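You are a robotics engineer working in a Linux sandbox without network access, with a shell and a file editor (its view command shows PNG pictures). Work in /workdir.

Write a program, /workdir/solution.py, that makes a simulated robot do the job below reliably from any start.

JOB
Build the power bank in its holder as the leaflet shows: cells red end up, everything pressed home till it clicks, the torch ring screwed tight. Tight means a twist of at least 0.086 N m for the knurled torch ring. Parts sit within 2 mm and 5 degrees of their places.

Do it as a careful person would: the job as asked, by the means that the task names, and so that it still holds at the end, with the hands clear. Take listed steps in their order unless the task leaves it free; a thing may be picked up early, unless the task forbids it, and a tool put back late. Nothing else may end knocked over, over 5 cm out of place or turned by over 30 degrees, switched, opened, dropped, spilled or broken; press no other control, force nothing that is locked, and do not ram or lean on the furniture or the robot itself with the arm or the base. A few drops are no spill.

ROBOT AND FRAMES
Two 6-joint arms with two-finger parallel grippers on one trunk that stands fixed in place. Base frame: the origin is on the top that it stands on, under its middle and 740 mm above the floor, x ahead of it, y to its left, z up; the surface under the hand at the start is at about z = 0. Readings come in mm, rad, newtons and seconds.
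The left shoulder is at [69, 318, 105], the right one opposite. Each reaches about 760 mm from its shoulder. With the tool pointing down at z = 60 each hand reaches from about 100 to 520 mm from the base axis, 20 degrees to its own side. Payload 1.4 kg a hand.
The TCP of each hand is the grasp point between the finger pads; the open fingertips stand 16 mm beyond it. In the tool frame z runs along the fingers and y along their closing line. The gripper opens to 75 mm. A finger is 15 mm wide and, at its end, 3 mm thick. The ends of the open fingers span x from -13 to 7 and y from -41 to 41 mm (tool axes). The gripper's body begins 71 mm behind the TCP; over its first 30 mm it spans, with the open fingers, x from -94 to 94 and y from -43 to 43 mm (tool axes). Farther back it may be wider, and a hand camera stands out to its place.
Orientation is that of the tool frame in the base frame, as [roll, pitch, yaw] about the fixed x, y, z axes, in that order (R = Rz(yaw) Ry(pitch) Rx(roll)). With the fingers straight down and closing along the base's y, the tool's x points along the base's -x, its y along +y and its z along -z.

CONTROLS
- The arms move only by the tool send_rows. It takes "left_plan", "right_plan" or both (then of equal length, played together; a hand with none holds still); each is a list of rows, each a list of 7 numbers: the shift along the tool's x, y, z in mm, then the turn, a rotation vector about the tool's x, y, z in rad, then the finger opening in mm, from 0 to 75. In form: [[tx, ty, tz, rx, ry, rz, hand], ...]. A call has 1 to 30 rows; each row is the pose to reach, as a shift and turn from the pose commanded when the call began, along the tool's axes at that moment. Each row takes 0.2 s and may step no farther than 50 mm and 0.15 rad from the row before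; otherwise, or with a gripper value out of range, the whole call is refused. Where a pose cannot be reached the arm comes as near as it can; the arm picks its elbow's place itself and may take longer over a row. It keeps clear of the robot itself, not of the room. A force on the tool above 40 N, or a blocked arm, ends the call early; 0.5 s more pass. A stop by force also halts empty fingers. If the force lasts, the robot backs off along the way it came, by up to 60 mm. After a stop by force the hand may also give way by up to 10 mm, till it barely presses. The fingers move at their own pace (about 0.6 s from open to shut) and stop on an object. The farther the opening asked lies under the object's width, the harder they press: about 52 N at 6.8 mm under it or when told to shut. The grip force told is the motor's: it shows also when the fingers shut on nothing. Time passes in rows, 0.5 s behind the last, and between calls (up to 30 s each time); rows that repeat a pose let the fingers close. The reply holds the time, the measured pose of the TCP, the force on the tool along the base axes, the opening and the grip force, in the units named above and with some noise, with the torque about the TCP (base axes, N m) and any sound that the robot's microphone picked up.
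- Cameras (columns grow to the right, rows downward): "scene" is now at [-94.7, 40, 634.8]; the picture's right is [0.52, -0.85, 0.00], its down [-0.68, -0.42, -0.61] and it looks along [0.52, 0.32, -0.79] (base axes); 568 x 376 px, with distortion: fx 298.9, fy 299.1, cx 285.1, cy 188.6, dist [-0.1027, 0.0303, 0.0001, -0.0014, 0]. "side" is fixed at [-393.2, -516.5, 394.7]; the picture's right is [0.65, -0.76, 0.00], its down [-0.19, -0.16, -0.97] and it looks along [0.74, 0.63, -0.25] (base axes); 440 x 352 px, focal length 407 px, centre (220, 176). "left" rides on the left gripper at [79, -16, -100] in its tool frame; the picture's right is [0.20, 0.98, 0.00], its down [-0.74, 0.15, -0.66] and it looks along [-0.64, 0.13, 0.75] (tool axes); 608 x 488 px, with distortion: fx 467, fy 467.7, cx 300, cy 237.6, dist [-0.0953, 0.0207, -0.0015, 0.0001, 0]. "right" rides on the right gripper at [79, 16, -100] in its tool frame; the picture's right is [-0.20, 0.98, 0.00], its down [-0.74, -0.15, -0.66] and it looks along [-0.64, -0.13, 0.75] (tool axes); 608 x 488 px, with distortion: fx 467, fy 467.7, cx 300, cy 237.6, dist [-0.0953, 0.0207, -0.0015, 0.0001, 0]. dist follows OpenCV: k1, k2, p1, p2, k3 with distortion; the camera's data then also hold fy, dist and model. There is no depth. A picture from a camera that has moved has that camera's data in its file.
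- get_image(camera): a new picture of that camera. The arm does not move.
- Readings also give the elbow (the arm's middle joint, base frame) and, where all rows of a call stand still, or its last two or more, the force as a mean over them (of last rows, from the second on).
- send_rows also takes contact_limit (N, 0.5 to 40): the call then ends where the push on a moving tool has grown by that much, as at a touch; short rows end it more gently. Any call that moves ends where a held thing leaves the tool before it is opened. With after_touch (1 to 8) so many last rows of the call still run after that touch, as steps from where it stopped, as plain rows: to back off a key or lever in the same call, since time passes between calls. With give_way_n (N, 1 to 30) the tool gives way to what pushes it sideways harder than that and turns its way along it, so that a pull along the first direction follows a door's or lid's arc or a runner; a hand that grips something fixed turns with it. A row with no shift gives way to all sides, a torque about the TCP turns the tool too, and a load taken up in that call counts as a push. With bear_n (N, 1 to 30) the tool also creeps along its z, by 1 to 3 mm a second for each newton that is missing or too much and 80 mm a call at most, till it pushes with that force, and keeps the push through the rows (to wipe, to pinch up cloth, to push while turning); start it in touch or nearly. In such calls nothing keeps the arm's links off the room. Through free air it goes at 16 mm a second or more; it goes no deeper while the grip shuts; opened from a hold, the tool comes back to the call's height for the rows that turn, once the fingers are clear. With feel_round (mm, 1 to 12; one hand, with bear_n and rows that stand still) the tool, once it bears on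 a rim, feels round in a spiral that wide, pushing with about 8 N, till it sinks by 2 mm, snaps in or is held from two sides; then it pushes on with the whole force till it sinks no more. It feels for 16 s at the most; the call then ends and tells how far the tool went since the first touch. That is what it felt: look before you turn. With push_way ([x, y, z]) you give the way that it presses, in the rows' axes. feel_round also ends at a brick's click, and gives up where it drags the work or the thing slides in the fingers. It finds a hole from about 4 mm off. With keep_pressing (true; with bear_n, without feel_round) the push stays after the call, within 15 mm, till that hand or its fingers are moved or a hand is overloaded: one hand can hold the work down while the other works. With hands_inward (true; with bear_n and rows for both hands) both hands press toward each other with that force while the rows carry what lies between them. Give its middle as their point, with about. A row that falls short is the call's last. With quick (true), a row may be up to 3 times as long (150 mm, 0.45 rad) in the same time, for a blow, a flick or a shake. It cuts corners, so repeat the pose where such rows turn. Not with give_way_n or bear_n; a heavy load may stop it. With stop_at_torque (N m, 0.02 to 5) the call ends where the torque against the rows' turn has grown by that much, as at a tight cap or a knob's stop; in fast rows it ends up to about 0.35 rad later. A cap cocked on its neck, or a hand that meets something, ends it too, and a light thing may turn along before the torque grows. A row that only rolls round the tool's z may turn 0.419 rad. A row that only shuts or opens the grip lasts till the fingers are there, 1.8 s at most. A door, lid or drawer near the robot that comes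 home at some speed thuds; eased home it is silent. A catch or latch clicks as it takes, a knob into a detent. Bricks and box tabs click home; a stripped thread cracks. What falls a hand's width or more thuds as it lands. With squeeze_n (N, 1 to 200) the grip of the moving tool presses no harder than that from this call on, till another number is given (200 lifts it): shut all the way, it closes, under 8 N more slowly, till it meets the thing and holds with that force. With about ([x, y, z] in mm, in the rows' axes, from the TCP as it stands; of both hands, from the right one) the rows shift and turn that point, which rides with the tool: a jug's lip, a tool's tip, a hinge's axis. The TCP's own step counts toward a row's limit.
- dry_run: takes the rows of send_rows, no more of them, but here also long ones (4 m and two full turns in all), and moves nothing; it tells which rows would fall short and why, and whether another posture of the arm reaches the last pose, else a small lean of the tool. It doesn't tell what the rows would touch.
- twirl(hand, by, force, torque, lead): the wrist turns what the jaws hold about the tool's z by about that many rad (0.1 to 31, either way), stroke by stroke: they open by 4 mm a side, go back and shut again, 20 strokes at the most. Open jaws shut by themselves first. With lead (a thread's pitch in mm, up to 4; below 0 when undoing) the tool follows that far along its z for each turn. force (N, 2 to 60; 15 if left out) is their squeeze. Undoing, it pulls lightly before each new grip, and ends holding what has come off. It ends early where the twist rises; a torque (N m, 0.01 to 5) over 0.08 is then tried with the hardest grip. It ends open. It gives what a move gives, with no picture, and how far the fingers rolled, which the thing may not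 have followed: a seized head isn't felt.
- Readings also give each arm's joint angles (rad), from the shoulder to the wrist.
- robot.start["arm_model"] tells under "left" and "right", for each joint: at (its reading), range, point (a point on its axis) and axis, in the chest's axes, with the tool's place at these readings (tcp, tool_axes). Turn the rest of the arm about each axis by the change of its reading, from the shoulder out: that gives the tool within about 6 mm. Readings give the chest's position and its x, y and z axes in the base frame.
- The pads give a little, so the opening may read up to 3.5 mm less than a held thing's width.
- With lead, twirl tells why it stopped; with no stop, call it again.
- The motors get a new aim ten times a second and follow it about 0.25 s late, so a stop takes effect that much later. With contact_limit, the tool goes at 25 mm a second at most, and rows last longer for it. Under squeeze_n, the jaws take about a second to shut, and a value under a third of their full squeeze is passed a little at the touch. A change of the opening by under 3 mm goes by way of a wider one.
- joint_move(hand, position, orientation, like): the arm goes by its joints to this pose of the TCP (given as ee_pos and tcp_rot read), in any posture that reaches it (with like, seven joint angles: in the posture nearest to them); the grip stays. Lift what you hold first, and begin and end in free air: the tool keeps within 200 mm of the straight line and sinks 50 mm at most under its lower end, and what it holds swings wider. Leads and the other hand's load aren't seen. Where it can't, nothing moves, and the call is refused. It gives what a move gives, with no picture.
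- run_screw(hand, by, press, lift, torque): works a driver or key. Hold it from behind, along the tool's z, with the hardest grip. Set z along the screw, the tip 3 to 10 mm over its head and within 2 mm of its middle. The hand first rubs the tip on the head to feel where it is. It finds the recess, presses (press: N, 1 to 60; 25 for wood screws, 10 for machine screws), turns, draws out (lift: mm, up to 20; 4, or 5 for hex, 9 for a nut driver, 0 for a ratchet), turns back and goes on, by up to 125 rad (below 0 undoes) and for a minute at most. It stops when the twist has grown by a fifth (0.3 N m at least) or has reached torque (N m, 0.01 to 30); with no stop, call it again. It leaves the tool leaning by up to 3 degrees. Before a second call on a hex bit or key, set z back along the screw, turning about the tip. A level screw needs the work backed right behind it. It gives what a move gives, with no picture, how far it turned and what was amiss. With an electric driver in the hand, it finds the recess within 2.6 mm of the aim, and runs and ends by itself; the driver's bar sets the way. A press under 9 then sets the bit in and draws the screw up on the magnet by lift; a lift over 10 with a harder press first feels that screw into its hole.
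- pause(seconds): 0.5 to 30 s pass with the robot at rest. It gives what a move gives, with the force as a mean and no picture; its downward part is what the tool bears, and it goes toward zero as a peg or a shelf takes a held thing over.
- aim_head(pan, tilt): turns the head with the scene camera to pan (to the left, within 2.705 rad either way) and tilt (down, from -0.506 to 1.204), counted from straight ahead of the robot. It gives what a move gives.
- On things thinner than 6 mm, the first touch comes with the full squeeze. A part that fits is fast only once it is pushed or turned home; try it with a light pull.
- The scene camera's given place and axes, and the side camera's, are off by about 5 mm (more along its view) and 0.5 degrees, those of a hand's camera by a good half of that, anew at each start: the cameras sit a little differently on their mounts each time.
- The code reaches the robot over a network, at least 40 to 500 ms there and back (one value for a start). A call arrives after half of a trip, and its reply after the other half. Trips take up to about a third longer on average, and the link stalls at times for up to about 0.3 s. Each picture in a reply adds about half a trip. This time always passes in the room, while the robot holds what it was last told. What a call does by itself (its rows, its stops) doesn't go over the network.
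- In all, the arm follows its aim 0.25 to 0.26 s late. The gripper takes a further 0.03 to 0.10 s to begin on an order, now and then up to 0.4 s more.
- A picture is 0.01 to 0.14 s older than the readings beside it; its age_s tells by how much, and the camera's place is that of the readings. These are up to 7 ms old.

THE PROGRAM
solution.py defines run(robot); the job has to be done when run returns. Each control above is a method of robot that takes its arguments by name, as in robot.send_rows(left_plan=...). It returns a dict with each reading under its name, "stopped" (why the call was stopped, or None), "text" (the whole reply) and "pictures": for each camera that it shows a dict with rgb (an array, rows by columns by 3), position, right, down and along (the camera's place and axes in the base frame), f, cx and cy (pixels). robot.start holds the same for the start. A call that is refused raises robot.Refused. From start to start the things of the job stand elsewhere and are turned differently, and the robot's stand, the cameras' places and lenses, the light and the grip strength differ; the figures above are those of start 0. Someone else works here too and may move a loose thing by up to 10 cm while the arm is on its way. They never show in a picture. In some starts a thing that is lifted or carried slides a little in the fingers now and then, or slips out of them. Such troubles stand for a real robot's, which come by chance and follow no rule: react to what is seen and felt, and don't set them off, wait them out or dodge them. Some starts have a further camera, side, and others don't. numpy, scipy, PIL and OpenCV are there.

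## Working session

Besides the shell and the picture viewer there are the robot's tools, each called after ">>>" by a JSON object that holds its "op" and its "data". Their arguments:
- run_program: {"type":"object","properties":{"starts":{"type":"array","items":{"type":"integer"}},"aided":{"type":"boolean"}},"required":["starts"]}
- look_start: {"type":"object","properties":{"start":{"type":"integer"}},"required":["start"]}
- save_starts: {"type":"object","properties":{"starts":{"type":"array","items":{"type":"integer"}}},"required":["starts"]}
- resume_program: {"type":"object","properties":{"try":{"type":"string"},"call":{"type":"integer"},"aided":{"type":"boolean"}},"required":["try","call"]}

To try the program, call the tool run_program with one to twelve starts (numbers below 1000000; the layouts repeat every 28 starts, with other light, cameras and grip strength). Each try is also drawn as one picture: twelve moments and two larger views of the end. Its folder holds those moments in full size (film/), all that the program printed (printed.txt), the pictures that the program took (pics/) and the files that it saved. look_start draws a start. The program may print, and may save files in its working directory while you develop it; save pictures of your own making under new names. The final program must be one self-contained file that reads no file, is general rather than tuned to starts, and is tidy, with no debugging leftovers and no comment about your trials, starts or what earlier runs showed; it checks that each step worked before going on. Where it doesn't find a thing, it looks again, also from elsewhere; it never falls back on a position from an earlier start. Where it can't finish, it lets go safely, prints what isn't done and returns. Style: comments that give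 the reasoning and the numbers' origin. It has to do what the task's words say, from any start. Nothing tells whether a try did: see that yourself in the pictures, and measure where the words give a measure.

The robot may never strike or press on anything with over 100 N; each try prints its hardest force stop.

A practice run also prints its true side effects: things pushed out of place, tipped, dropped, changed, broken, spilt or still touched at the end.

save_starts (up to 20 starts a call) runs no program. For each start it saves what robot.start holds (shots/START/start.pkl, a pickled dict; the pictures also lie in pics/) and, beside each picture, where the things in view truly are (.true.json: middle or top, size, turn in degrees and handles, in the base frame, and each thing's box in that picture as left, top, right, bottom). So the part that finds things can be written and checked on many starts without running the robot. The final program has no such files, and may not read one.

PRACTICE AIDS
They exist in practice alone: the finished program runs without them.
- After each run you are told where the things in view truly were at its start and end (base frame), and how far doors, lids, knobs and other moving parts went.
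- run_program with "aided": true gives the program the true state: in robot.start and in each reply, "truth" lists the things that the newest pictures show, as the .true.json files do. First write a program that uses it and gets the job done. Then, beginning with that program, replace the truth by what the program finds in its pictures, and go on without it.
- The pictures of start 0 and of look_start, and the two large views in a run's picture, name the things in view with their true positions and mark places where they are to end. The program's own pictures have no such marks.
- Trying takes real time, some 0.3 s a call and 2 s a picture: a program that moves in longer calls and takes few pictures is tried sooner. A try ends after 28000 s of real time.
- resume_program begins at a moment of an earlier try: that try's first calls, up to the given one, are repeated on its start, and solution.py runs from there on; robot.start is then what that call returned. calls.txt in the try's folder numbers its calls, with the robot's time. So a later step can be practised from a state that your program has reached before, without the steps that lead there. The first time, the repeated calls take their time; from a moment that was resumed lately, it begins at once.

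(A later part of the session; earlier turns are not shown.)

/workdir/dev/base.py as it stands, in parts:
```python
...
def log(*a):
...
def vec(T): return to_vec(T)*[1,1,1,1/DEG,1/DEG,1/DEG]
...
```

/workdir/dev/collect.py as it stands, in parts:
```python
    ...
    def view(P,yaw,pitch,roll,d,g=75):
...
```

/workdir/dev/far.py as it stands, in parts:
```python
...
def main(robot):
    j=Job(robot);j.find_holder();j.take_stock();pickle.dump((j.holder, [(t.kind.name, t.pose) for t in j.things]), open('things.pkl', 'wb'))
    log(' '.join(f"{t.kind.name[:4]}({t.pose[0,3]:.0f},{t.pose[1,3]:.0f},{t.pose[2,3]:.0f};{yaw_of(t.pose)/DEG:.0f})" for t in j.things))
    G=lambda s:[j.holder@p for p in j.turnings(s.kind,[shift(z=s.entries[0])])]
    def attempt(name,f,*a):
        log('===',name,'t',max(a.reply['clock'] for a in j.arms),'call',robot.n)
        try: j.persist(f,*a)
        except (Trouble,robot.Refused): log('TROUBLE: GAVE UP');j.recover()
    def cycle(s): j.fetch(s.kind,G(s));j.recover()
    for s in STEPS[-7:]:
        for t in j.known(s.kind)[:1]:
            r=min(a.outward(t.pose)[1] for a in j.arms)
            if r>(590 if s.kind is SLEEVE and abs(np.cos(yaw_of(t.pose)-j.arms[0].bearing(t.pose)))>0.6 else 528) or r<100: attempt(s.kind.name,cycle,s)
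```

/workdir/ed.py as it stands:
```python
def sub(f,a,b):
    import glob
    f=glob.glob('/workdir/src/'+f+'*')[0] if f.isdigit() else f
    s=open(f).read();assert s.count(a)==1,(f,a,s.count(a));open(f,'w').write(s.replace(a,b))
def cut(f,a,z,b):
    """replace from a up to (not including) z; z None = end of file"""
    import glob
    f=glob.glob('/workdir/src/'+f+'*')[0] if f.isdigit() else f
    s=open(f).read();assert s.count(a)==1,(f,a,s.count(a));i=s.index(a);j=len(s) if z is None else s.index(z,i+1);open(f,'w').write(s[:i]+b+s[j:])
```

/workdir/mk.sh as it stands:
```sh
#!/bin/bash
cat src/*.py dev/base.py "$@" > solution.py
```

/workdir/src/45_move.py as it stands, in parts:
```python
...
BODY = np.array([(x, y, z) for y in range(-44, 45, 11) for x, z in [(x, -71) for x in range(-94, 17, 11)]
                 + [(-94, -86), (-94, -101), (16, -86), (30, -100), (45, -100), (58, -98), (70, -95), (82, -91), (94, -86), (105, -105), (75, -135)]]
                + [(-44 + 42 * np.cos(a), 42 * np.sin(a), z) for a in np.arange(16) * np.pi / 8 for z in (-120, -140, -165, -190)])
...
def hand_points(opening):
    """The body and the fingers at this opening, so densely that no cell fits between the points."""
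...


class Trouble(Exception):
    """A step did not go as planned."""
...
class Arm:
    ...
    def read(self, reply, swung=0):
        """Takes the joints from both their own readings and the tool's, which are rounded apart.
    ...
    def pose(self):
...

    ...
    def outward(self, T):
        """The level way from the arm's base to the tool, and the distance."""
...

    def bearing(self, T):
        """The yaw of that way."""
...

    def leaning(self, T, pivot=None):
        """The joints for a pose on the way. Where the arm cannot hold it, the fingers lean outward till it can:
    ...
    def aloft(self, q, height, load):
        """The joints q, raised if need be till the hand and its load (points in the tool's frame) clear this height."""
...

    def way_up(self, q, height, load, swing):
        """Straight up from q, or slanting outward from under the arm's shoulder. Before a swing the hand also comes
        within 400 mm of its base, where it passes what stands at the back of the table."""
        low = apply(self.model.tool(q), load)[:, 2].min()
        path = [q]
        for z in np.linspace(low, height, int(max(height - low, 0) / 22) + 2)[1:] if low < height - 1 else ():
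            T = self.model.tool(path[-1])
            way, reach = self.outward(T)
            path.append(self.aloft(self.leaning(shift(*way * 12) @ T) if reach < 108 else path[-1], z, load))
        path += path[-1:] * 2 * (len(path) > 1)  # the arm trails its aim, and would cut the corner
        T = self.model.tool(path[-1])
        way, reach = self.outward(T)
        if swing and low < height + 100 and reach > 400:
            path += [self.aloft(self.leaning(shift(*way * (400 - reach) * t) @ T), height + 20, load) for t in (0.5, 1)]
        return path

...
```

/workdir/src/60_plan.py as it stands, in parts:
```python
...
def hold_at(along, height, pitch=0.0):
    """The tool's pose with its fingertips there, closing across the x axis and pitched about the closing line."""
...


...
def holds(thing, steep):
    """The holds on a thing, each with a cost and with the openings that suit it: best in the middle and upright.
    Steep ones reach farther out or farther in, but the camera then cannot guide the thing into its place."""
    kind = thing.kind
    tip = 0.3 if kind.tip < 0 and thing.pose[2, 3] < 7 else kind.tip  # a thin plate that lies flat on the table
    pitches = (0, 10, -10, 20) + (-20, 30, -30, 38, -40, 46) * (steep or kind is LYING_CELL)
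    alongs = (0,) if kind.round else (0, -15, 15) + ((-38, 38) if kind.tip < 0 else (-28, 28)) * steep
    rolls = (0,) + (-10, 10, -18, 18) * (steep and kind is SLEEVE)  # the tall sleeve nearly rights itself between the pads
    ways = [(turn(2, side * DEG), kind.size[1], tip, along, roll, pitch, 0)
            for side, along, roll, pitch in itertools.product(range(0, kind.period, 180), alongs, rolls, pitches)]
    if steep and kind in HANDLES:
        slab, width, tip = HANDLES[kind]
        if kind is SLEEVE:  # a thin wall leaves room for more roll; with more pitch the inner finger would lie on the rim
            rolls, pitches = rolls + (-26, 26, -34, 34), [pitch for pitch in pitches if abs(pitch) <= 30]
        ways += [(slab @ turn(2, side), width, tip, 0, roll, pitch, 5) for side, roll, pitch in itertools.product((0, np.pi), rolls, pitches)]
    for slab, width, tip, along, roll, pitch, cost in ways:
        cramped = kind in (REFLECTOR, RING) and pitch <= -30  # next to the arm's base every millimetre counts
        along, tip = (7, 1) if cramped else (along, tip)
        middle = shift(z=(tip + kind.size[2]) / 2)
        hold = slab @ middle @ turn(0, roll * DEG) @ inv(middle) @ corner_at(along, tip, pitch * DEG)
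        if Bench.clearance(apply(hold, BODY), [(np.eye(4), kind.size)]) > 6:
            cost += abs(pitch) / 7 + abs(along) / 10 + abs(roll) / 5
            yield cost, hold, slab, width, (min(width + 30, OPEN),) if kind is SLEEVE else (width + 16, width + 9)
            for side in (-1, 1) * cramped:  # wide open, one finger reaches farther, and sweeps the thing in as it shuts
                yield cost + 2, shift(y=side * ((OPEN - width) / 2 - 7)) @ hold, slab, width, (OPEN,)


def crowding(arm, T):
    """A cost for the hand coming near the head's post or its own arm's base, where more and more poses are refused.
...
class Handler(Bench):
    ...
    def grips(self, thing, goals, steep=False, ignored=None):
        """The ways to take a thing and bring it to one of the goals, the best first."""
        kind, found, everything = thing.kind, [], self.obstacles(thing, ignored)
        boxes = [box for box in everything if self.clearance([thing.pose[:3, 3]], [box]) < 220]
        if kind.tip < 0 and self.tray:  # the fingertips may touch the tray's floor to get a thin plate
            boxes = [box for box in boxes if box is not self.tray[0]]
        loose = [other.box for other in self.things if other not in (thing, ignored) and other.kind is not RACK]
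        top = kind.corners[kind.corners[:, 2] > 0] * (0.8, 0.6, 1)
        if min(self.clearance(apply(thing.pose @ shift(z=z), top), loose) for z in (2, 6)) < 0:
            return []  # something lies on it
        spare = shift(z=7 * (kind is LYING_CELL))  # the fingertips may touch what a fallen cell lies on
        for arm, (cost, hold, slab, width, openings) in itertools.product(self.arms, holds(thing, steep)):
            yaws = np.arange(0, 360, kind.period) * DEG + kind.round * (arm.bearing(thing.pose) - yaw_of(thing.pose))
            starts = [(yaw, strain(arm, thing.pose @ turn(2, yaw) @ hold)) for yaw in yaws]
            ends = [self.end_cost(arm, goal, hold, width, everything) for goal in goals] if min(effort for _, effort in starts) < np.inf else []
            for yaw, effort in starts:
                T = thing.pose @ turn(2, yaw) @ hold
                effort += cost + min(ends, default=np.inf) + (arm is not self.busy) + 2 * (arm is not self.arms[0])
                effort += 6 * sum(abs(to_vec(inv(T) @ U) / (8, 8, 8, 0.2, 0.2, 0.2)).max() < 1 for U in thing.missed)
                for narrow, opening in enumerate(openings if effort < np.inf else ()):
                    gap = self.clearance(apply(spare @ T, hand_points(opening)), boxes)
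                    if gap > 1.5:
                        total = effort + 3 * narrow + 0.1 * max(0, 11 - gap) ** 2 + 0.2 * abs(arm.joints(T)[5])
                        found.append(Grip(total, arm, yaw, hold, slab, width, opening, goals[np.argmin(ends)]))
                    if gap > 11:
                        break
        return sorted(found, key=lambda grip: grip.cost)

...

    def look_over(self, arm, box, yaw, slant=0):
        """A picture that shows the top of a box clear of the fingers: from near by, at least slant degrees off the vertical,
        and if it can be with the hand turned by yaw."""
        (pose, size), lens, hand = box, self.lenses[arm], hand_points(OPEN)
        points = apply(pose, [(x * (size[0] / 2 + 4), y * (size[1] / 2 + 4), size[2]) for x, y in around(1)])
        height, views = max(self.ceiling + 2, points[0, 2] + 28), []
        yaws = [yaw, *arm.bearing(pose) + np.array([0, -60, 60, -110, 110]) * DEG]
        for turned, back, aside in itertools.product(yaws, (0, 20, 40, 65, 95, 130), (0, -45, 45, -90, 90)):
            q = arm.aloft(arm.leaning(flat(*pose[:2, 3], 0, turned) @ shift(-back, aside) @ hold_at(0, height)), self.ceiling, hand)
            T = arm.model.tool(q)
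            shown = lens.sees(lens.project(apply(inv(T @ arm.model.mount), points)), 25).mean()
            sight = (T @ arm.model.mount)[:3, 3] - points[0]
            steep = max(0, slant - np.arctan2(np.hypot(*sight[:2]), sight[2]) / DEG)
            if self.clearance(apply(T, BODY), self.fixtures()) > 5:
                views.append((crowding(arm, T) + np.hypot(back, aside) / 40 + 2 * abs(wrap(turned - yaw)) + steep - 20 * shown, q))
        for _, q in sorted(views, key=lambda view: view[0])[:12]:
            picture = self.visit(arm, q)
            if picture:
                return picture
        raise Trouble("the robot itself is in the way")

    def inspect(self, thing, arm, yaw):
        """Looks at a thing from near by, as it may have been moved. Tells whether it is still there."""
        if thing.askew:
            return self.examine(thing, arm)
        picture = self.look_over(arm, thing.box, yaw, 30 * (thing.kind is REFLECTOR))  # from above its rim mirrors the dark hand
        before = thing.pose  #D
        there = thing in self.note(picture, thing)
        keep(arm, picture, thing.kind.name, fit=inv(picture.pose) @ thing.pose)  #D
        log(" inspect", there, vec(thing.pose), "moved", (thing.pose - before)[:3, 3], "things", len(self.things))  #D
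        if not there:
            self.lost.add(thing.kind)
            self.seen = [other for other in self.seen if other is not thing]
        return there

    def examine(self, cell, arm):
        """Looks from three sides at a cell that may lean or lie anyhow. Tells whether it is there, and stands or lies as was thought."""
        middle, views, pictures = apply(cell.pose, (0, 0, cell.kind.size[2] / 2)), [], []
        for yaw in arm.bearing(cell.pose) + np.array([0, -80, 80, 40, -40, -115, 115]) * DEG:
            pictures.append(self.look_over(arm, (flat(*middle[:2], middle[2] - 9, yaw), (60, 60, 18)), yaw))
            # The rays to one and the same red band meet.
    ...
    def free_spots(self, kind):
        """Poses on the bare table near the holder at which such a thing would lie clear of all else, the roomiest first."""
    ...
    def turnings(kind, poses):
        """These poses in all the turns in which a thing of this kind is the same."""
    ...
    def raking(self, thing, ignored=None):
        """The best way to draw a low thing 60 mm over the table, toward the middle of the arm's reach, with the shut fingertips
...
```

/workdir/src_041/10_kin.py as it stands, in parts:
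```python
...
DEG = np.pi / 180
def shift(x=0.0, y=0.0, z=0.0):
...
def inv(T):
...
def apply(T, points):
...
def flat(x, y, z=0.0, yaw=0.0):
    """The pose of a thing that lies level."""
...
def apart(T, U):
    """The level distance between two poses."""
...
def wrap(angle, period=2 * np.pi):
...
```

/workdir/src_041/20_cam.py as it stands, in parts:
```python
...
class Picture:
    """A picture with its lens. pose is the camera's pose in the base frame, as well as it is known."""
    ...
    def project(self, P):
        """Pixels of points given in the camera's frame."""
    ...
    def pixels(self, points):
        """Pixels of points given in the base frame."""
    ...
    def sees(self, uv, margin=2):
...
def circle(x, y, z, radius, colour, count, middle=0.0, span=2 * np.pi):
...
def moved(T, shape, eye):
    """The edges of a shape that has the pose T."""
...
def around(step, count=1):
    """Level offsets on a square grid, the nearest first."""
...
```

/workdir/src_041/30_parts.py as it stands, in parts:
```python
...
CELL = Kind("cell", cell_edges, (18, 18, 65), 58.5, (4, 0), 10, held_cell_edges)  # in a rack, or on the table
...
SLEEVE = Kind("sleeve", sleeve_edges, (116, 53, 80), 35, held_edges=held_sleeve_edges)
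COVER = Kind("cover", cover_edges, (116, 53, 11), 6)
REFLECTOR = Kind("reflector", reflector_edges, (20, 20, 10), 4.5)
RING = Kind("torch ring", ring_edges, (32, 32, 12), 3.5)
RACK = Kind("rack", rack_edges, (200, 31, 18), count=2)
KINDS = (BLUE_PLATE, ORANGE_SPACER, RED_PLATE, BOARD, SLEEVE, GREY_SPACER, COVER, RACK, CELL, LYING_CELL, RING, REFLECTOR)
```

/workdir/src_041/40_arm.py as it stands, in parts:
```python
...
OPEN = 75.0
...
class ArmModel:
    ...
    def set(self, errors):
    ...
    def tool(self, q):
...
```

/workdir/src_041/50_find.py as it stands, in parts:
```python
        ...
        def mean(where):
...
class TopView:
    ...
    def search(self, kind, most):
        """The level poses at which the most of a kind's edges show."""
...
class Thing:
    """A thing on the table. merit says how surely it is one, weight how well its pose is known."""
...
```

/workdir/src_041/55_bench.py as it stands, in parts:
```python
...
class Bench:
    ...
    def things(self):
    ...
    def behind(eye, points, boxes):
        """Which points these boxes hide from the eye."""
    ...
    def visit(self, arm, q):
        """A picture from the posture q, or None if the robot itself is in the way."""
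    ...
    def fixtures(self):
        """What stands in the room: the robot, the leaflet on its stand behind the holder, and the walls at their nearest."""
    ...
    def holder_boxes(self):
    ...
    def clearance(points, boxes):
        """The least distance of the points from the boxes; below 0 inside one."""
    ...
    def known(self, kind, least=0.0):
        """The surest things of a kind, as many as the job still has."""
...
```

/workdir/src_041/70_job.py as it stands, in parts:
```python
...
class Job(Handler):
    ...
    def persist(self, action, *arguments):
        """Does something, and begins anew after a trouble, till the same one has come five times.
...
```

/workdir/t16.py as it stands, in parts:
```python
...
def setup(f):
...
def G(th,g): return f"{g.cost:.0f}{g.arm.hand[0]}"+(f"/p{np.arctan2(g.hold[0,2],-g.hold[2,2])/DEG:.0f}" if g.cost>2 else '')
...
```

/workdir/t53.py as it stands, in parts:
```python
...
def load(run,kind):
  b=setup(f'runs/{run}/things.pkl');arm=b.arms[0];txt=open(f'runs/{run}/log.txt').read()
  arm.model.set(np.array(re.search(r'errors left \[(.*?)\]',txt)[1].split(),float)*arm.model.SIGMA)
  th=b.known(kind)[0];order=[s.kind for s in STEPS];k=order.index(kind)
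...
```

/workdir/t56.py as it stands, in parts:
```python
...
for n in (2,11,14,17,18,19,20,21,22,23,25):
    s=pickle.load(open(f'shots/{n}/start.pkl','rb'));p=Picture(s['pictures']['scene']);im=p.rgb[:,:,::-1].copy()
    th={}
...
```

```bash
cd /workdir; cat > e.py <<'E'
from ed import *
sub('60','yield cost + 2, shift(y=side','yield cost + 0.5, shift(y=side')
sub('45','''    def way_up(self, q, height, load, swing):
        """Straight up from q, or slanting outward from under the arm's shoulder. Before''','''    def ducked(self, T):
        """How far the gripper's body is under the arm's shoulder, from where the hand has to slant outward as it rises."""
        return max(0.0, 125 - self.outward(T @ shift(z=-71))[1])

    def way_up(self, q, height, load, swing):
        """Straight up from q, or slanting outward from under the arm's shoulder. Before''')
sub('45','''            way, reach = self.outward(T)
            path.append(self.aloft(self.leaning(shift(*way * 12) @ T) if reach < 108 else path[-1], z, load))''','''            path.append(self.aloft(self.leaning(shift(*self.outward(T)[0] * 12) @ T) if self.ducked(T) else path[-1], z, load))''')
sub('60','''                    gap = self.clearance(apply(spare @ T, hand_points(opening)), boxes)
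''','''                    descent = [shift(*arm.outward(T)[0] * out + (0, 0, 12 + 1.8 * out)) @ T for out in np.arange(0, arm.ducked(T), 12) + 12]
                    gap = min(self.clearance(apply(spare @ U, hand_points(opening)), boxes) for U in [T, *descent])
''')
cut('60','    def look_over(self','    def inspect(','''    def look_over(self, arm, box, yaw, slant=0):
        """A picture that shows the top of a box clear of the fingers and of the sleeve: from near by,
        at least slant degrees off the vertical, and if it can be with the hand turned by yaw."""
        (pose, size), lens, hand = box, self.lenses[arm], hand_points(OPEN)
        points = apply(pose, [(x * (size[0] / 2 + 4), y * (size[1] / 2 + 4), size[2]) for x, y in around(1)])
        height, views = max(self.ceiling + 2, points[0, 2] + 28), []
        screens = [screen for screen in [thing.box for thing in self.known(SLEEVE)] + self.holder_boxes() if apart(screen[0], pose) > 55]
        yaws = [yaw, *arm.bearing(pose) + np.array([0, -60, 60, -110, 110]) * DEG]
        for turned, back, aside in itertools.product(yaws, (0, 20, 40, 65, 95, 130), (0, -45, 45, -90, 90)):
            try:
                q = arm.aloft(arm.leaning(flat(*pose[:2, 3], 0, turned) @ shift(-back, aside) @ hold_at(0, height)), self.ceiling, hand)
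            except Trouble:
                continue
            T = arm.model.tool(q)
            eye = (T @ arm.model.mount)[:3, 3]
            shown = lens.sees(lens.project(apply(inv(T @ arm.model.mount), points)), 25) & ~self.behind(eye, points, screens)
            steep = max(0, slant - np.arctan2(np.hypot(*(eye - points[0])[:2]), eye[2] - points[0, 2]) / DEG)
            if self.clearance(apply(T, BODY), self.fixtures()) > 5:
                views.append((crowding(arm, T) + np.hypot(back, aside) / 40 + 2 * abs(wrap(turned - yaw)) + steep - 20 * shown.mean(), q))
        for _, q in sorted(views, key=lambda view: view[0])[:12]:
            picture = self.visit(arm, q)
            if picture:
                return picture
        raise Trouble("the robot itself is in the way")

''')
E
python e.py; cat > t59.py <<'E'
from t53 import *
b=setup('runs/042_start26/things.pkl');arm=b.arms[0];txt=open('runs/042_start26/log.txt').read()
arm.model.set(np.array(re.search(r'errors left \[(.*?)\]',txt)[1].split(),float)*arm.model.SIGMA)
th=b.known(REFLECTOR)[0];print([(t.kind.name,vec(t.pose)[[0,1,5]].round()) for t in sorted(b.things,key=lambda o:apart(o.pose,th.pose))[:5]])
spots=b.turnings(th.kind,b.free_spots(th.kind)[:5])
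for keep_ in (KINDS,(RACK,RING,REFLECTOR)):
    b.seen=[t for t in b.seen if t.kind in keep_]
    print([(G(th,g),round(wrap(g.yaw)/DEG)) for g in b.grips(th,spots,True)[:6]],bool(b.raking(th)))
ims=[]
for n,H in((26,(262,479)),(16,(216,331)),(27,(319,-112)),(23,(308,28)),(19,(312,330)),(22,(323,439))):
    s=pickle.load(open(f'shots/{n}/start.pkl','rb'));p=Picture(s['pictures']['scene']);im=p.rgb[:,:,::-1].copy()
    for x in range(500,701,50):
      for y in range(-400,851,50):
        u=np.rint(p.pixels(np.array([[x,y,0.]]))[0]).astype(int).tolist();cv2.circle(im,u,1,(0,0,255) if x==600 else (0,160,0),-1)
        if x==500 and y%100==0: cv2.putText(im,str(y//100),(u[0]-4,u[1]+12),0,0.35,(255,0,255),1)
    for y in np.linspace(-210,280,50): cv2.circle(im,np.rint(p.pixels(np.array([[H[0]+270,H[1]+y,0.]]))[0]).astype(int).tolist(),1,(255,255,0),-1)
    cv2.putText(im,str(n),(105,30),0,0.7,(0,255,255),2);ims.append(cv2.resize(cv2.resize(im,(568,376))[10:220,100:480],None,fx=1.5,fy=1.5))
cv2.imwrite('v/a.png',np.vstack([np.hstack(ims[i:i+3]) for i in range(0,6,3)]))
E
python t59.py
```

```text
[('reflector', array([592., 235.,  -0.])), ('sleeve', array([525., 124.,  16.])), ('torch ring', array([488., 328.,  -0.])), ('orange cell spacer', array([408., 242., 156.])), ('cell', array([415., 356.,   0.]))]
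[] False
[('8l/p-40', -127), ('9l/p-40', -112)] False
```

View /workdir/v/a.png

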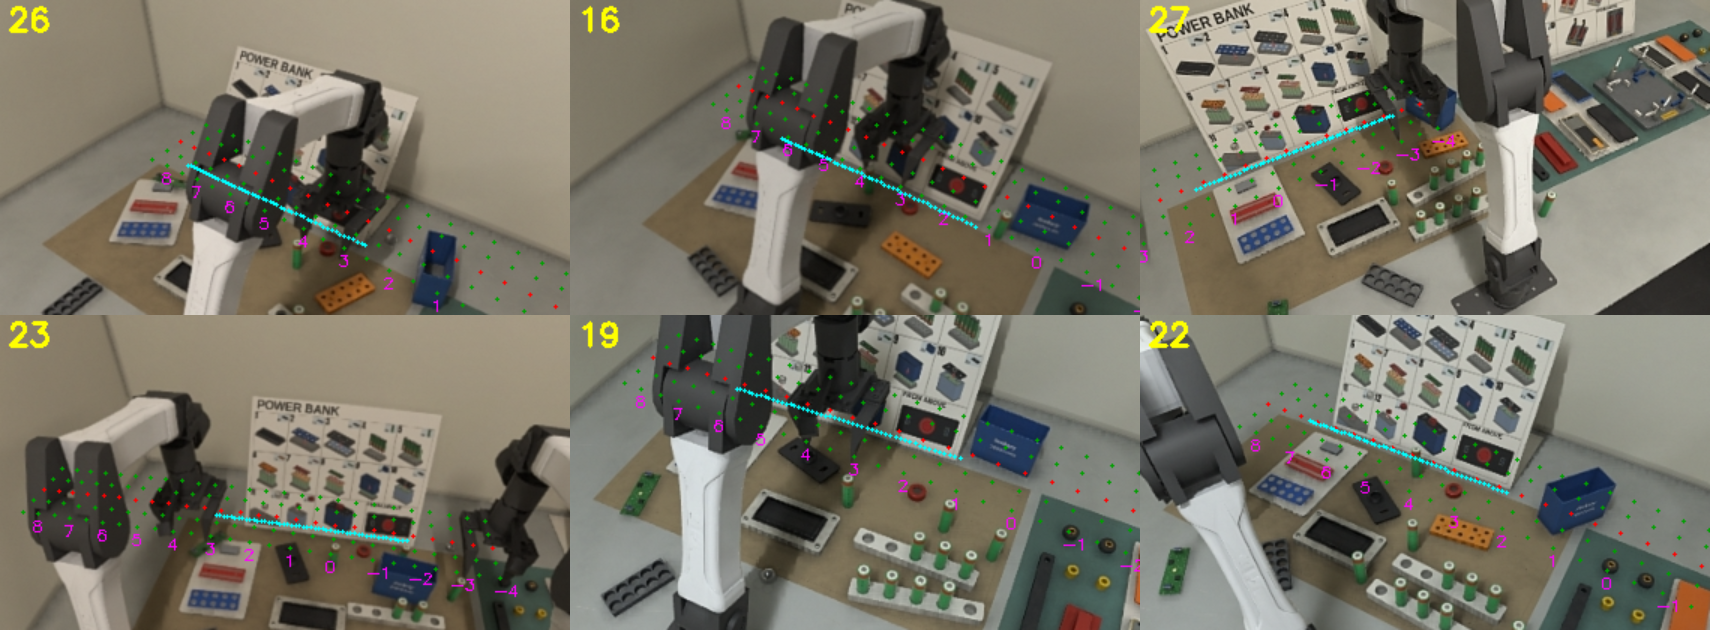

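```bash
cd /workdir; cat > e.py <<'E'
from ed import *
sub('60','''        cramped = kind in (REFLECTOR, RING) and pitch <= -30  # next to the arm's base every millimetre counts
        along, tip = (7, 1) if cramped else (along, tip)
''','''        cramped = kind in (REFLECTOR, RING) and abs(pitch) >= 30
        if cramped and pitch < 0:  # next to the arm's base every millimetre counts
            along, tip = 7, 1
''')
E
python e.py; python t59.py; python - <<'E'
s=open('dev/far.py').read()
s=s.replace("            if r>(590","""            if s.kind is REFLECTOR and (r>528 or r<100):
                for o in j.things:
                    if (o.kind is SLEEVE and apart(o.pose,t.pose)<150) or (o.kind is CELL and r<100 and apart(o.pose,shift(278,345))<30): attempt('aside',j.shift_aside,o,None)
                j.built=[Thing(COVER,shift(z=88),0)]
            if r>(590""")
open('dev/far.py','w').write(s)
E
./mk.sh dev/far.py; cat > fo.sh <<'E'
for d in "$@"; do echo "$d"; grep -E "^===|TROUBLE|^ grip|^ rake|make way|put down|^ inspect|^ held|Error|^end|^ close" $d/log.txt | sed -E 's/ moved.*//; s/ q \[.*//; s/([0-9])\.[0-9]+([] ])/\1\2/2g; s/^ (held|close) ([0-9.]+).*/\1 \2/; s/^ put down.*/down/; s/\[\(.persist.*(\(.{20,60}\)\])/\1/' | tr -s ' ' | tr '\n' ';' | cut -c1-1700; echo; done
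E
chmod +x fo.sh
```

```text
[('reflector', array([592., 235.,  -0.])), ('sleeve', array([525., 124.,  16.])), ('torch ring', array([488., 328.,  -0.])), ('orange cell spacer', array([408., 242., 156.])), ('cell', array([415., 356.,   0.]))]
[] False
[('8l/p46', 53), ('8l/p-40', -127), ('9l/p-40', -112)] False
```

>>> {"op": "run_program", "data": {"starts": [14,26,41,19,4,21,18,20,2], "aided": true}}

```text
start 14: the program ran to its end; ended at 400 s after 191 calls; force stops 0; side effects: none; picture: runs/043_start14/film.png
truly, at the start (base frame, mm): blue contact plate middle [293.0, 569.0, 13.0], turned -82.0 degrees; red contact plate middle [367.0, 576.0, 13.0], turned -86.0 degrees; torch reflector middle [205.0, 258.0, 5.0], turned -45.0 degrees; grey cell spacer middle [174.0, 523.0, 5.0], turned -127.0 degrees; lithium cell middle [277.0, 157.0, 37.0], turned -96.0 degrees; lithium cell middle [272.0, 117.0, 37.0], turned -49.0 degrees; lithium cell middle [268.0, 77.0, 37.0], turned -2.0 degrees; lithium cell middle [263.0, 37.0, 37.0], turned 45.0 degrees; lithium cell middle [75.0, 104.0, 33.0], turned -57.0 degrees; lithium cell middle [416.0, 200.0, 33.0], turned -6.0 degrees; lithium cell middle [394.0, 91.0, 33.0], turned -38.0 degrees; lithium cell middle [337.0, 114.0, 37.0], turned 93.0 degrees; lithium cell middle [333.0, 74.0, 37.0], turned 140.0 degrees; lithium cell middle [467.0, -47.0, 33.0], turned -16.0 degrees; orange cell spacer middle [619.0, 35.0, 8.0], turned 95.0 degrees; power bank board middle [411.0, 290.0, 7.0], turned -100.0 degrees
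truly, at the end (base frame, mm): blue contact plate middle [293.0, 569.0, 13.0], turned -82.0 degrees; red contact plate middle [367.0, 576.0, 13.0], turned -86.0 degrees; torch reflector middle [205.0, 258.0, 5.0], turned -45.0 degrees; lithium cell middle [277.0, 157.0, 37.0], turned -96.0 degrees; lithium cell middle [272.0, 117.0, 37.0], turned -49.0 degrees; lithium cell middle [268.0, 77.0, 37.0], turned -2.0 degrees; lithium cell middle [263.0, 37.0, 37.0], turned 45.0 degrees; lithium cell middle [75.0, 104.0, 33.0], turned -57.0 degrees; lithium cell middle [416.0, 200.0, 33.0], turned -6.0 degrees; lithium cell middle [394.0, 91.0, 33.0], turned -38.0 degrees; lithium cell middle [337.0, 114.0, 37.0], turned 93.0 degrees; lithium cell middle [333.0, 74.0, 37.0], turned 140.0 degrees; lithium cell middle [467.0, -47.0, 33.0], turned -16.0 degrees; orange cell spacer middle [177.0, 190.0, 8.0], turned -180.0 degrees; power bank board middle [411.0, 290.0, 7.0], turned -100.0 degrees; blue metal sleeve middle [214.0, 367.0, 40.0], turned -90.0 degrees

start 26: the program ran to its end; ended at 389 s after 227 calls; force stops 0; side effects: none; picture: runs/043_start26/film.png
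truly, at the start (base frame, mm): blue contact plate middle [313.0, 668.0, 13.0], turned -58.0 degrees; red contact plate middle [377.0, 705.0, 13.0], turned -62.0 degrees; torch reflector middle [589.0, 233.0, 5.0], turned -20.0 degrees; grey cell spacer middle [106.0, 644.0, 5.0], turned -1.0 degrees; lithium cell middle [198.0, 375.0, 37.0], turned -89.0 degrees; lithium cell middle [199.0, 335.0, 37.0], turned -42.0 degrees; lithium cell middle [200.0, 295.0, 37.0], turned 5.0 degrees; lithium cell middle [201.0, 255.0, 37.0], turned 52.0 degrees; lithium cell middle [134.0, 208.0, 33.0], turned 62.0 degrees; lithium cell middle [417.0, 356.0, 33.0], turned -92.0 degrees; lithium cell middle [285.0, 268.0, 37.0], turned 40.0 degrees; lithium cell middle [278.0, 229.0, 37.0], turned 87.0 degrees; lithium cell middle [271.0, 189.0, 37.0], turned 134.0 degrees; lithium cell middle [288.0, 132.0, 33.0], turned -144.0 degrees; orange cell spacer middle [406.0, 242.0, 8.0], turned 156.0 degrees; power bank board middle [471.0, 738.0, 13.0], turned -80.0 degrees
truly, at the end (base frame, mm): blue contact plate middle [313.0, 668.0, 13.0], turned -58.0 degrees; red contact plate middle [377.0, 705.0, 13.0], turned -62.0 degrees; torch reflector middle [345.0, 498.0, 5.0], turned 32.0 degrees; grey cell spacer middle [106.0, 644.0, 5.0], turned -1.0 degrees; lithium cell middle [198.0, 375.0, 37.0], turned -89.0 degrees; lithium cell middle [199.0, 335.0, 37.0], turned -42.0 degrees; lithium cell middle [200.0, 295.0, 37.0], turned 5.0 degrees; lithium cell middle [201.0, 255.0, 37.0], turned 52.0 degrees; lithium cell middle [134.0, 208.0, 33.0], turned 62.0 degrees; lithium cell middle [417.0, 356.0, 33.0], turned -92.0 degrees; lithium cell middle [285.0, 268.0,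 37.0], turned 40.0 degrees; lithium cell middle [278.0, 229.0, 37.0], turned 87.0 degrees; lithium cell middle [271.0, 189.0, 37.0], turned 134.0 degrees; lithium cell middle [288.0, 132.0, 33.0], turned -144.0 degrees; orange cell spacer middle [406.0, 242.0, 8.0], turned 156.0 degrees; power bank board middle [166.0, 481.0, 7.0], turned -90.0 degrees

start 41: the program ran to its end; ended at 417 s after 447 calls; force stops 0; side effects: none; picture: runs/043_start41/film.png
truly, at the start (base frame, mm): blue contact plate middle [317.0, 662.0, 13.0], turned -98.0 degrees; red contact plate middle [390.0, 649.0, 13.0], turned -102.0 degrees; torch reflector middle [139.0, 318.0, 5.0], turned -35.0 degrees; grey cell spacer middle [171.0, 622.0, 5.0], turned -135.0 degrees; lithium cell middle [278.0, 345.0, 33.0], turned -162.0 degrees; lithium cell middle [232.0, 225.0, 37.0], turned -48.0 degrees; lithium cell middle [228.0, 185.0, 37.0], turned -1.0 degrees; lithium cell middle [224.0, 145.0, 37.0], turned 46.0 degrees; lithium cell middle [421.0, 82.0, 33.0], turned 54.0 degrees; lithium cell middle [395.0, 490.0, 33.0], turned 36.0 degrees; lithium cell middle [412.0, 338.0, 33.0], turned 97.0 degrees; lithium cell middle [315.0, 213.0, 37.0], turned 107.0 degrees; lithium cell middle [321.0, 173.0, 37.0], turned 154.0 degrees; lithium cell middle [327.0, 133.0, 37.0], turned -159.0 degrees; orange cell spacer middle [416.0, 185.0, 8.0], turned 124.0 degrees; power bank board middle [166.0, 401.0, 7.0], turned -33.0 degrees
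truly, at the end (base frame, mm): blue contact plate middle [317.0, 662.0, 13.0], turned -98.0 degrees; red contact plate middle [390.0, 649.0, 13.0], turned -102.0 degrees; torch reflector middle [237.0, 430.0, 5.0], turned 73.0 degrees; grey cell spacer middle [171.0, 622.0, 5.0], turned -135.0 degrees; lithium cell middle [397.0, 410.0, 33.0], turned 75.0 degrees; lithium cell middle [232.0, 225.0, 37.0], turned -48.0 degrees; lithium cell middle [228.0, 185.0, 37.0], turned -1.0 degrees; lithium cell middle [224.0, 145.0, 37.0], turned 46.0 degrees; lithium cell middle [421.0, 82.0, 33.0], turned 54.0 degrees; lithium cell middle [395.0, 490.0, 33.0], turned 36.0 degrees; lithium cell middle [412.0, 338.0, 33.0], turned 97.0 degrees; lithium cell middle [315.0, 213.0, 37.0], turned 107.0 degrees; lithium cell middle [321.0, 173.0, 37.0], turned 154.0 degrees; lithium cell middle [327.0, 133.0, 37.0], turned -159.0 degrees; orange cell spacer middle [416.0, 185.0, 8.0], turned 124.0 degrees; power bank board middle [166.0, 401.0, 7.0], turned -33.0 degrees

start 19: the program ran to its end; ended at 257 s after 139 calls; force stops 0; side effects: none; picture: runs/043_start19/film.png
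truly, at the start (base frame, mm): blue contact plate middle [361.0, 530.0, 13.0], turned -88.0 degrees; red contact plate middle [435.0, 530.0, 13.0], turned -92.0 degrees; torch reflector middle [207.0, 309.0, 5.0], turned -50.0 degrees; grey cell spacer middle [103.0, 483.0, 5.0], turned -25.0 degrees; lithium cell middle [242.0, 165.0, 37.0], turned -78.0 degrees; lithium cell middle [250.0, 125.0, 37.0], turned -31.0 degrees; lithium cell middle [259.0, 86.0, 37.0], turned 16.0 degrees; lithium cell middle [267.0, 47.0, 37.0], turned 63.0 degrees; lithium cell middle [391.0, 5.0, 33.0], turned -158.0 degrees; lithium cell middle [393.0, 260.0, 33.0], turned -56.0 degrees; lithium cell middle [412.0, 94.0, 33.0], turned 146.0 degrees; lithium cell middle [330.0, 115.0, 37.0], turned 98.0 degrees; lithium cell middle [330.0, 75.0, 37.0], turned 145.0 degrees; lithium cell middle [330.0, 35.0, 37.0], turned -168.0 degrees; orange cell spacer middle [138.0, 76.0, 8.0], turned 75.0 degrees; power bank board middle [260.0, 602.0, 7.0], turned 14.0 degrees
truly, at the end (base frame, mm): blue contact plate middle [361.0, 530.0, 13.0], turned -88.0 degrees; red contact plate middle [435.0, 530.0, 13.0], turned -92.0 degrees; torch reflector middle [207.0, 309.0, 5.0], turned -50.0 degrees; grey cell spacer middle [103.0, 483.0, 5.0], turned -25.0 degrees; lithium cell middle [242.0, 165.0, 37.0], turned -78.0 degrees; lithium cell middle [250.0, 125.0, 37.0], turned -31.0 degrees; lithium cell middle [259.0, 86.0, 37.0], turned 16.0 degrees; lithium cell middle [267.0, 47.0, 37.0], turned 63.0 degrees; lithium cell middle [391.0, 5.0, 33.0], turned -158.0 degrees; lithium cell middle [393.0, 260.0, 33.0], turned -56.0 degrees; lithium cell middle [412.0, 94.0, 33.0],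 turned 146.0 degrees; lithium cell middle [330.0, 115.0, 37.0], turned 98.0 degrees; lithium cell middle [330.0, 75.0, 37.0], turned 145.0 degrees; lithium cell middle [330.0, 35.0, 37.0], turned -168.0 degrees; orange cell spacer middle [138.0, 76.0, 8.0], turned 75.0 degrees; power bank board middle [260.0, 602.0, 7.0], turned 14.0 degrees

start 4: the program ran to its end; ended at 215 s after 119 calls; force stops 0; side effects: none; picture: runs/043_start4/film.png
truly, at the start (base frame, mm): blue contact plate middle [374.0, 534.0, 13.0], turned -87.0 degrees; red contact plate middle [448.0, 535.0, 13.0], turned -91.0 degrees; torch reflector middle [193.0, 231.0, 5.0], turned 72.0 degrees; grey cell spacer middle [211.0, 442.0, 5.0], turned -180.0 degrees; lithium cell middle [271.0, 221.0, 37.0], turned -90.0 degrees; lithium cell middle [271.0, 181.0, 37.0], turned -43.0 degrees; lithium cell middle [271.0, 141.0, 37.0], turned 4.0 degrees; lithium cell middle [210.0, 102.0, 33.0], turned -76.0 degrees; lithium cell middle [160.0, -7.0, 33.0], turned -154.0 degrees; lithium cell middle [443.0, 230.0, 33.0], turned 151.0 degrees; lithium cell middle [380.0, 195.0, 33.0], turned 151.0 degrees; lithium cell middle [330.0, 115.0, 37.0], turned 98.0 degrees; lithium cell middle [330.0, 75.0, 37.0], turned 145.0 degrees; lithium cell middle [393.0, 49.0, 33.0], turned -32.0 degrees; orange cell spacer middle [436.0, 359.0, 8.0], turned -108.0 degrees; power bank board middle [250.0, 533.0, 7.0], turned 137.0 degrees
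truly, at the end (base frame, mm): blue contact plate middle [374.0, 534.0, 13.0], turned -87.0 degrees; red contact plate middle [448.0, 535.0, 13.0], turned -91.0 degrees; torch reflector middle [193.0, 231.0, 5.0], turned 72.0 degrees; grey cell spacer middle [211.0, 442.0, 5.0], turned -180.0 degrees; lithium cell middle [271.0, 221.0, 37.0], turned -90.0 degrees; lithium cell middle [271.0, 181.0, 37.0], turned -43.0 degrees; lithium cell middle [271.0, 141.0, 37.0], turned 4.0 degrees; lithium cell middle [210.0, 102.0, 33.0], turned -76.0 degrees; lithium cell middle [160.0, -7.0, 33.0], turned -154.0 degrees; lithium cell middle [443.0, 230.0, 33.0], turned 151.0 degrees; lithium cell middle [380.0, 195.0, 33.0], turned 151.0 degrees; lithium cell middle [330.0, 115.0, 37.0], turned 98.0 degrees; lithium cell middle [330.0, 75.0, 37.0], turned 145.0 degrees; lithium cell middle [393.0, 49.0, 33.0], turned -32.0 degrees; orange cell spacer middle [436.0, 359.0, 8.0], turned -108.0 degrees; power bank board middle [250.0, 533.0, 7.0], turned 137.0 degrees

start 21: the program ran to its end; ended at 120 s after 80 calls; force stops 0; side effects: none; picture: runs/043_start21/film.png
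truly, at the start (base frame, mm): blue contact plate middle [319.0, 662.0, 13.0], turned -71.0 degrees; red contact plate middle [390.0, 683.0, 13.0], turned -75.0 degrees; grey cell spacer middle [201.0, 466.0, 5.0], turned 100.0 degrees; lithium cell middle [257.0, 317.0, 37.0], turned -120.0 degrees; lithium cell middle [237.0, 282.0, 37.0], turned -73.0 degrees; lithium cell middle [217.0, 248.0, 37.0], turned -26.0 degrees; lithium cell middle [197.0, 213.0, 37.0], turned 21.0 degrees; lithium cell middle [334.0, 72.0, 33.0], turned 150.0 degrees; lithium cell middle [408.0, 413.0, 33.0], turned -105.0 degrees; lithium cell middle [510.0, 171.0, 33.0], turned -12.0 degrees; lithium cell middle [317.0, 222.0, 37.0], turned 98.0 degrees; lithium cell middle [317.0, 182.0, 37.0], turned 145.0 degrees; lithium cell middle [461.0, 176.0, 33.0], turned -54.0 degrees; orange cell spacer middle [393.0, 309.0, 8.0], turned -74.0 degrees; power bank board middle [536.0, 517.0, 7.0], turned 91.0 degrees; blue metal sleeve middle [508.0, 114.0, 40.0], turned 3.0 degrees
truly, at the end (base frame, mm): blue contact plate middle [319.0, 662.0, 13.0], turned -71.0 degrees; red contact plate middle [390.0, 683.0, 13.0], turned -75.0 degrees; grey cell spacer middle [201.0, 466.0, 5.0], turned 100.0 degrees; lithium cell middle [257.0, 317.0, 37.0], turned -120.0 degrees; lithium cell middle [237.0, 282.0, 37.0], turned -73.0 degrees; lithium cell middle [217.0, 248.0, 37.0], turned -26.0 degrees; lithium cell middle [197.0, 213.0, 37.0], turned 21.0 degrees; lithium cell middle [334.0, 72.0, 33.0], turned 150.0 degrees; lithium cell middle [408.0, 413.0, 33.0], turned -105.0 degrees; lithium cell middle [317.0, 222.0, 37.0], turned 98.0 degrees; lithium cell middle [317.0,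 182.0, 37.0], turned 145.0 degrees; lithium cell middle [461.0, 176.0, 33.0], turned -54.0 degrees; orange cell spacer middle [393.0, 309.0, 8.0], turned -74.0 degrees; power bank board middle [536.0, 517.0, 7.0], turned 91.0 degrees; blue metal sleeve middle [508.0, 114.0, 40.0], turned 3.0 degrees; power bank top middle [432.0, 488.0, 9.0], turned 175.0 degrees

start 18: the program ran to its end; ended at 203 s after 118 calls; force stops 0; side effects: none; picture: runs/043_start18/film.png
truly, at the start (base frame, mm): blue contact plate middle [307.0, 226.0, 13.0], turned -122.0 degrees; red contact plate middle [369.0, 185.0, 13.0], turned -126.0 degrees; torch reflector middle [163.0, -415.0, 5.0], turned -138.0 degrees; grey cell spacer middle [208.0, -37.0, 5.0], turned -16.0 degrees; lithium cell middle [278.0, -201.0, 37.0], turned -91.0 degrees; lithium cell middle [277.0, -241.0, 37.0], turned -44.0 degrees; lithium cell middle [277.0, -281.0, 37.0], turned 3.0 degrees; lithium cell middle [276.0, -321.0, 37.0], turned 50.0 degrees; lithium cell middle [212.0, -359.0, 33.0], turned -1.0 degrees; lithium cell middle [545.0, -155.0, 33.0], turned 12.0 degrees; lithium cell middle [389.0, -211.0, 37.0], turned 29.0 degrees; lithium cell middle [374.0, -248.0, 37.0], turned 76.0 degrees; lithium cell middle [359.0, -286.0, 37.0], turned 123.0 degrees; lithium cell middle [344.0, -323.0, 37.0], turned 170.0 degrees; orange cell spacer middle [133.0, -184.0, 8.0], turned 79.0 degrees; power bank board middle [430.0, 143.0, 16.0], turned -122.0 degrees
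truly, at the end (base frame, mm): blue contact plate middle [307.0, 226.0, 13.0], turned -122.0 degrees; red contact plate middle [369.0, 185.0, 13.0], turned -126.0 degrees; torch reflector middle [163.0, -415.0, 5.0], turned -138.0 degrees; grey cell spacer middle [208.0, -37.0, 5.0], turned -16.0 degrees; lithium cell middle [278.0, -201.0, 37.0], turned -91.0 degrees; lithium cell middle [277.0, -241.0, 37.0], turned -44.0 degrees; lithium cell middle [277.0, -281.0, 37.0], turned 3.0 degrees; lithium cell middle [276.0, -321.0, 37.0], turned 50.0 degrees; lithium cell middle [212.0, -359.0, 33.0], turned -1.0 degrees; lithium cell middle [545.0, -155.0, 33.0], turned 12.0 degrees; lithium cell middle [389.0, -211.0, 37.0], turned 29.0 degrees; lithium cell middle [374.0, -248.0, 37.0], turned 76.0 degrees; lithium cell middle [359.0, -286.0, 37.0], turned 123.0 degrees; lithium cell middle [344.0, -323.0, 37.0], turned 170.0 degrees; orange cell spacer middle [133.0, -184.0, 8.0], turned 79.0 degrees; power bank board middle [430.0, 143.0, 16.0], turned -122.0 degrees

start 20: the program ran to its end; ended at 184 s after 112 calls; force stops 0; side effects: none; picture: runs/043_start20/film.png
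truly, at the start (base frame, mm): blue contact plate middle [347.0, 116.0, 13.0], turned -74.0 degrees; red contact plate middle [419.0, 135.0, 13.0], turned -78.0 degrees; torch reflector middle [442.0, -296.0, 5.0], turned 102.0 degrees; grey cell spacer middle [179.0, 179.0, 5.0], turned 123.0 degrees; lithium cell middle [252.0, -216.0, 37.0], turned -121.0 degrees; lithium cell middle [231.0, -250.0, 37.0], turned -74.0 degrees; lithium cell middle [210.0, -284.0, 37.0], turned -27.0 degrees; lithium cell middle [189.0, -318.0, 37.0], turned 20.0 degrees; lithium cell middle [311.0, -421.0, 33.0], turned -59.0 degrees; lithium cell middle [374.0, -231.0, 37.0], turned -2.0 degrees; lithium cell middle [516.0, -148.0, 33.0], turned 119.0 degrees; lithium cell middle [365.0, -310.0, 37.0], turned 92.0 degrees; lithium cell middle [360.0, -350.0, 37.0], turned 139.0 degrees; lithium cell middle [356.0, -390.0, 37.0], turned -174.0 degrees; orange cell spacer middle [177.0, 29.0, 8.0], turned 126.0 degrees; power bank board middle [512.0, 117.0, 10.0], turned -165.0 degrees
truly, at the end (base frame, mm): blue contact plate middle [347.0, 116.0, 13.0], turned -74.0 degrees; red contact plate middle [419.0, 135.0, 13.0], turned -78.0 degrees; torch reflector middle [442.0, -296.0, 5.0], turned 102.0 degrees; grey cell spacer middle [179.0, 179.0, 5.0], turned 123.0 degrees; lithium cell middle [252.0, -216.0, 37.0], turned -121.0 degrees; lithium cell middle [231.0, -250.0, 37.0], turned -74.0 degrees; lithium cell middle [210.0, -284.0, 37.0], turned -27.0 degrees; lithium cell middle [189.0, -318.0, 37.0], turned 20.0 degrees; lithium cell middle [311.0, -421.0, 33.0], turned -59.0 degrees; lithium cell middle [374.0, -231.0, 37.0], turned -2.0 degrees; lithium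 cell middle [516.0, -148.0, 33.0], turned 119.0 degrees; lithium cell middle [365.0, -310.0, 37.0], turned 92.0 degrees; lithium cell middle [360.0, -350.0, 37.0], turned 139.0 degrees; lithium cell middle [356.0, -390.0, 37.0], turned -174.0 degrees; orange cell spacer middle [177.0, 29.0, 8.0], turned 126.0 degrees; power bank board middle [512.0, 117.0, 10.0], turned -165.0 degrees

start 2: the program ran to its end; ended at 145 s after 87 calls; force stops 0; side effects: none; picture: runs/043_start2/film.png
truly, at the start (base frame, mm): blue contact plate middle [312.0, 569.0, 13.0], turned -72.0 degrees; red contact plate middle [384.0, 589.0, 13.0], turned -76.0 degrees; torch reflector middle [209.0, -44.0, 5.0], turned -111.0 degrees; grey cell spacer middle [92.0, 533.0, 5.0], turned -103.0 degrees; lithium cell middle [130.0, 193.0, 37.0], turned -68.0 degrees; lithium cell middle [145.0, 156.0, 37.0], turned -21.0 degrees; lithium cell middle [160.0, 119.0, 37.0], turned 26.0 degrees; lithium cell middle [175.0, 81.0, 37.0], turned 73.0 degrees; lithium cell middle [355.0, 10.0, 33.0], turned 61.0 degrees; lithium cell middle [445.0, 313.0, 33.0], turned 32.0 degrees; lithium cell middle [444.0, 117.0, 33.0], turned -99.0 degrees; lithium cell middle [315.0, 143.0, 37.0], turned 100.0 degrees; lithium cell middle [317.0, 103.0, 37.0], turned 147.0 degrees; lithium cell middle [318.0, 63.0, 37.0], turned -166.0 degrees; orange cell spacer middle [390.0, 343.0, 8.0], turned -96.0 degrees; power bank board middle [193.0, 471.0, 7.0], turned -4.0 degrees
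truly, at the end (base frame, mm): blue contact plate middle [312.0, 569.0, 13.0], turned -72.0 degrees; red contact plate middle [384.0, 589.0, 13.0], turned -76.0 degrees; torch reflector middle [209.0, -44.0, 5.0], turned -111.0 degrees; grey cell spacer middle [92.0, 533.0, 5.0], turned -103.0 degrees; lithium cell middle [130.0, 193.0, 37.0], turned -68.0 degrees; lithium cell middle [145.0, 156.0, 37.0], turned -21.0 degrees; lithium cell middle [160.0, 119.0, 37.0], turned 26.0 degrees; lithium cell middle [175.0, 81.0, 37.0], turned 73.0 degrees; lithium cell middle [355.0, 10.0, 33.0], turned 61.0 degrees; lithium cell middle [445.0, 313.0, 33.0], turned 32.0 degrees; lithium cell middle [444.0, 117.0, 33.0], turned -99.0 degrees; lithium cell middle [315.0, 143.0, 37.0], turned 100.0 degrees; lithium cell middle [317.0, 103.0, 37.0], turned 147.0 degrees; lithium cell middle [318.0, 63.0, 37.0], turned -166.0 degrees; orange cell spacer middle [390.0, 343.0, 8.0], turned -96.0 degrees; power bank board middle [193.0, 471.0, 7.0], turned -4.0 degrees
```

```bash
cd /workdir; ./fo.sh runs/043*
```

```text
runs/043_start14
=== orange cell spacer t 135.3 call 83; inspect True [618.36 32 4 -0 -0 95]; make way orange cell spacer; inspect False [506.04 69 -0 0 0 98]; inspect True [618.42 31 5 -0 0 95]; make way orange cell spacer; inspect True [450.02 60 2 -0 -0 97]; grip 1.7 left [ 1 0. 35 0. -10. 0. ] 75.0;close 1.0;held 0.98;held 0.88;down; inspect True [617.72 31 4 -0 0 95]; make way orange cell spacer; rake orange cell spacer [618.64 54 16 -8 -35 -24] [-56 20]; inspect True [580.21 47 4 -0 0 98]; make way orange cell spacer; rake orange cell spacer [582.11 44 16 -17 -33 -53] [-56 20]; inspect True [543.12 62 4 -0 -0 98]; make way orange cell spacer; inspect True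 [542.5 62 3 -0 -0 98]; grip 4.5 left [ 5 0. 5 0. -30. 0. ] 60.0;close 0.99;held 0.99;held 1.0;down; inspect True [156.03 170 0 -0 0 0 ]; grip 0.2 left [0. 0. 2 0. 0. 0. ] 60.0;close 1.0;held 0.99;held 0.99;down;end 191 calls 491 s, cpu 118;

runs/043_start18
end 118 calls 250 s, cpu 35;

runs/043_start19
=== sleeve t 163.6 call 90; inspect True [623.55 47 0 0 0 83]; make way sleeve; inspect True [622.84 46 0 -0 0 83]; grip 12.3 left [ 0. 21 67 -34. 0. 0. ] 32;close 1.0;held 0.99;held 1.0;down; inspect True [214.88 408 0 -1 -0 90]; grip 1.8 left [ 0. 0. 35. 0. 0. 0.] 75.0;close 1.0;held 0.81;held 0.84;down;end 139 calls 300 s, cpu 42;

runs/043_start2
end 87 calls 194 s, cpu 28;

runs/043_start20
end 112 calls 236 s, cpu 32;

runs/043_start21
end 80 calls 173 s, cpu 25;

runs/043_start26
=== board t 124.5 call 86; inspect True [461.17 741 7 9 14 100]; make way board; rake board [470.03 719 16 14 -33 46] [-10 -59]; inspect True [462.15 691 8 9 2 88 ]; make way board; inspect True [463.18 694 6. 9 0 89]; grip 9.4 left [ 40. 5 10 23 -23 87] 25;close 0.7;held 0.7;held 0.57;down; inspect True [161.46 502 -0 0 0 90]; grip 0.2 left [0. 0. 1 0. 0. 0. ] 52.0;close 0.87;held 0.72;held 0.78;down;=== aside t 235.1 call 152; inspect True [524.38 121 2 -1 0 16]; grip 3.0 left [ 3 0. 36 0. -20. 0. ] 75.0;close 1.0;held 0.94;held 0.94;down;=== reflector t 292.9 call 176; inspect True [593.03 234 -1 -1 -0 -0]; make way reflector; inspect True [591.97 230 -2 -1 -0 -0]; grip 8.1 left [-1 20 6 0. 40. 0. ] 75.0;close 0.94;held 0.74;held 0.77;down; inspect True [344.98 524 1 1 1 -62]; grip 1.4 left [0. 0. 4 0. 0. 0. ] 36.0;close 0.89;held 0.96;held 0.96;down;end 227 calls 453 s, cpu 79;

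runs/043_start4
=== sleeve t 114.5 call 66; inspect True [583.67 -13 0 -0 0 98]; make way sleeve; inspect True [583.15 -14 0 0 -0 99 ]; grip 14.7 left [ -5 23 69 43 37 163 ] 32;close 1.0;held 0.61;held 0.84;down; inspect True [136.78 131 0 -0 -0 59]; grip 2.2 left [ 0. 0. 35. 0. 0. 0.] 75.0;close 1.0;held 0.9;held 0.8;down;end 119 calls 257 s, cpu 31;

runs/043_start41
=== aside t 129.1 call 79; inspect True [277.69 343 0 -0 0 0. ]; grip 0.0 left [ 0. 0. 58 0. 0. 0. ] 34.0;close 1.0;held 0.94;held 0.99;down;=== reflector t 164.2 call 100; inspect True [138.35 316 -1 -0 0 -0]; make way reflector; inspect True [138.92 317 -0 -0 0 0. ]; inspect True [237.4 431 1 -0 -0 -0]; grip 0.1 left [ 0. 0. 58 0. 0. 0. ] 34.0;close 1.0;held 0.93;held 0.99;down; inspect True [137.98 316 -1 -0 0 0. ]; make way reflector; inspect True [138.47 317 -0 -0 0 -0. ]; grip 6.0 left [ -1 -20 5 0. 30. 0. ] 75.0;close 0.78;held 0.77;held 0.92;down; inspect True [220.82 450 -0 -0 0 -0. ]; grip 1.3 left [0. 0. 4 0. 0. 0. ] 36.0;close 0.92;held 0.92;held 0.94;down;end 447 calls 514 s, cpu 93;
```

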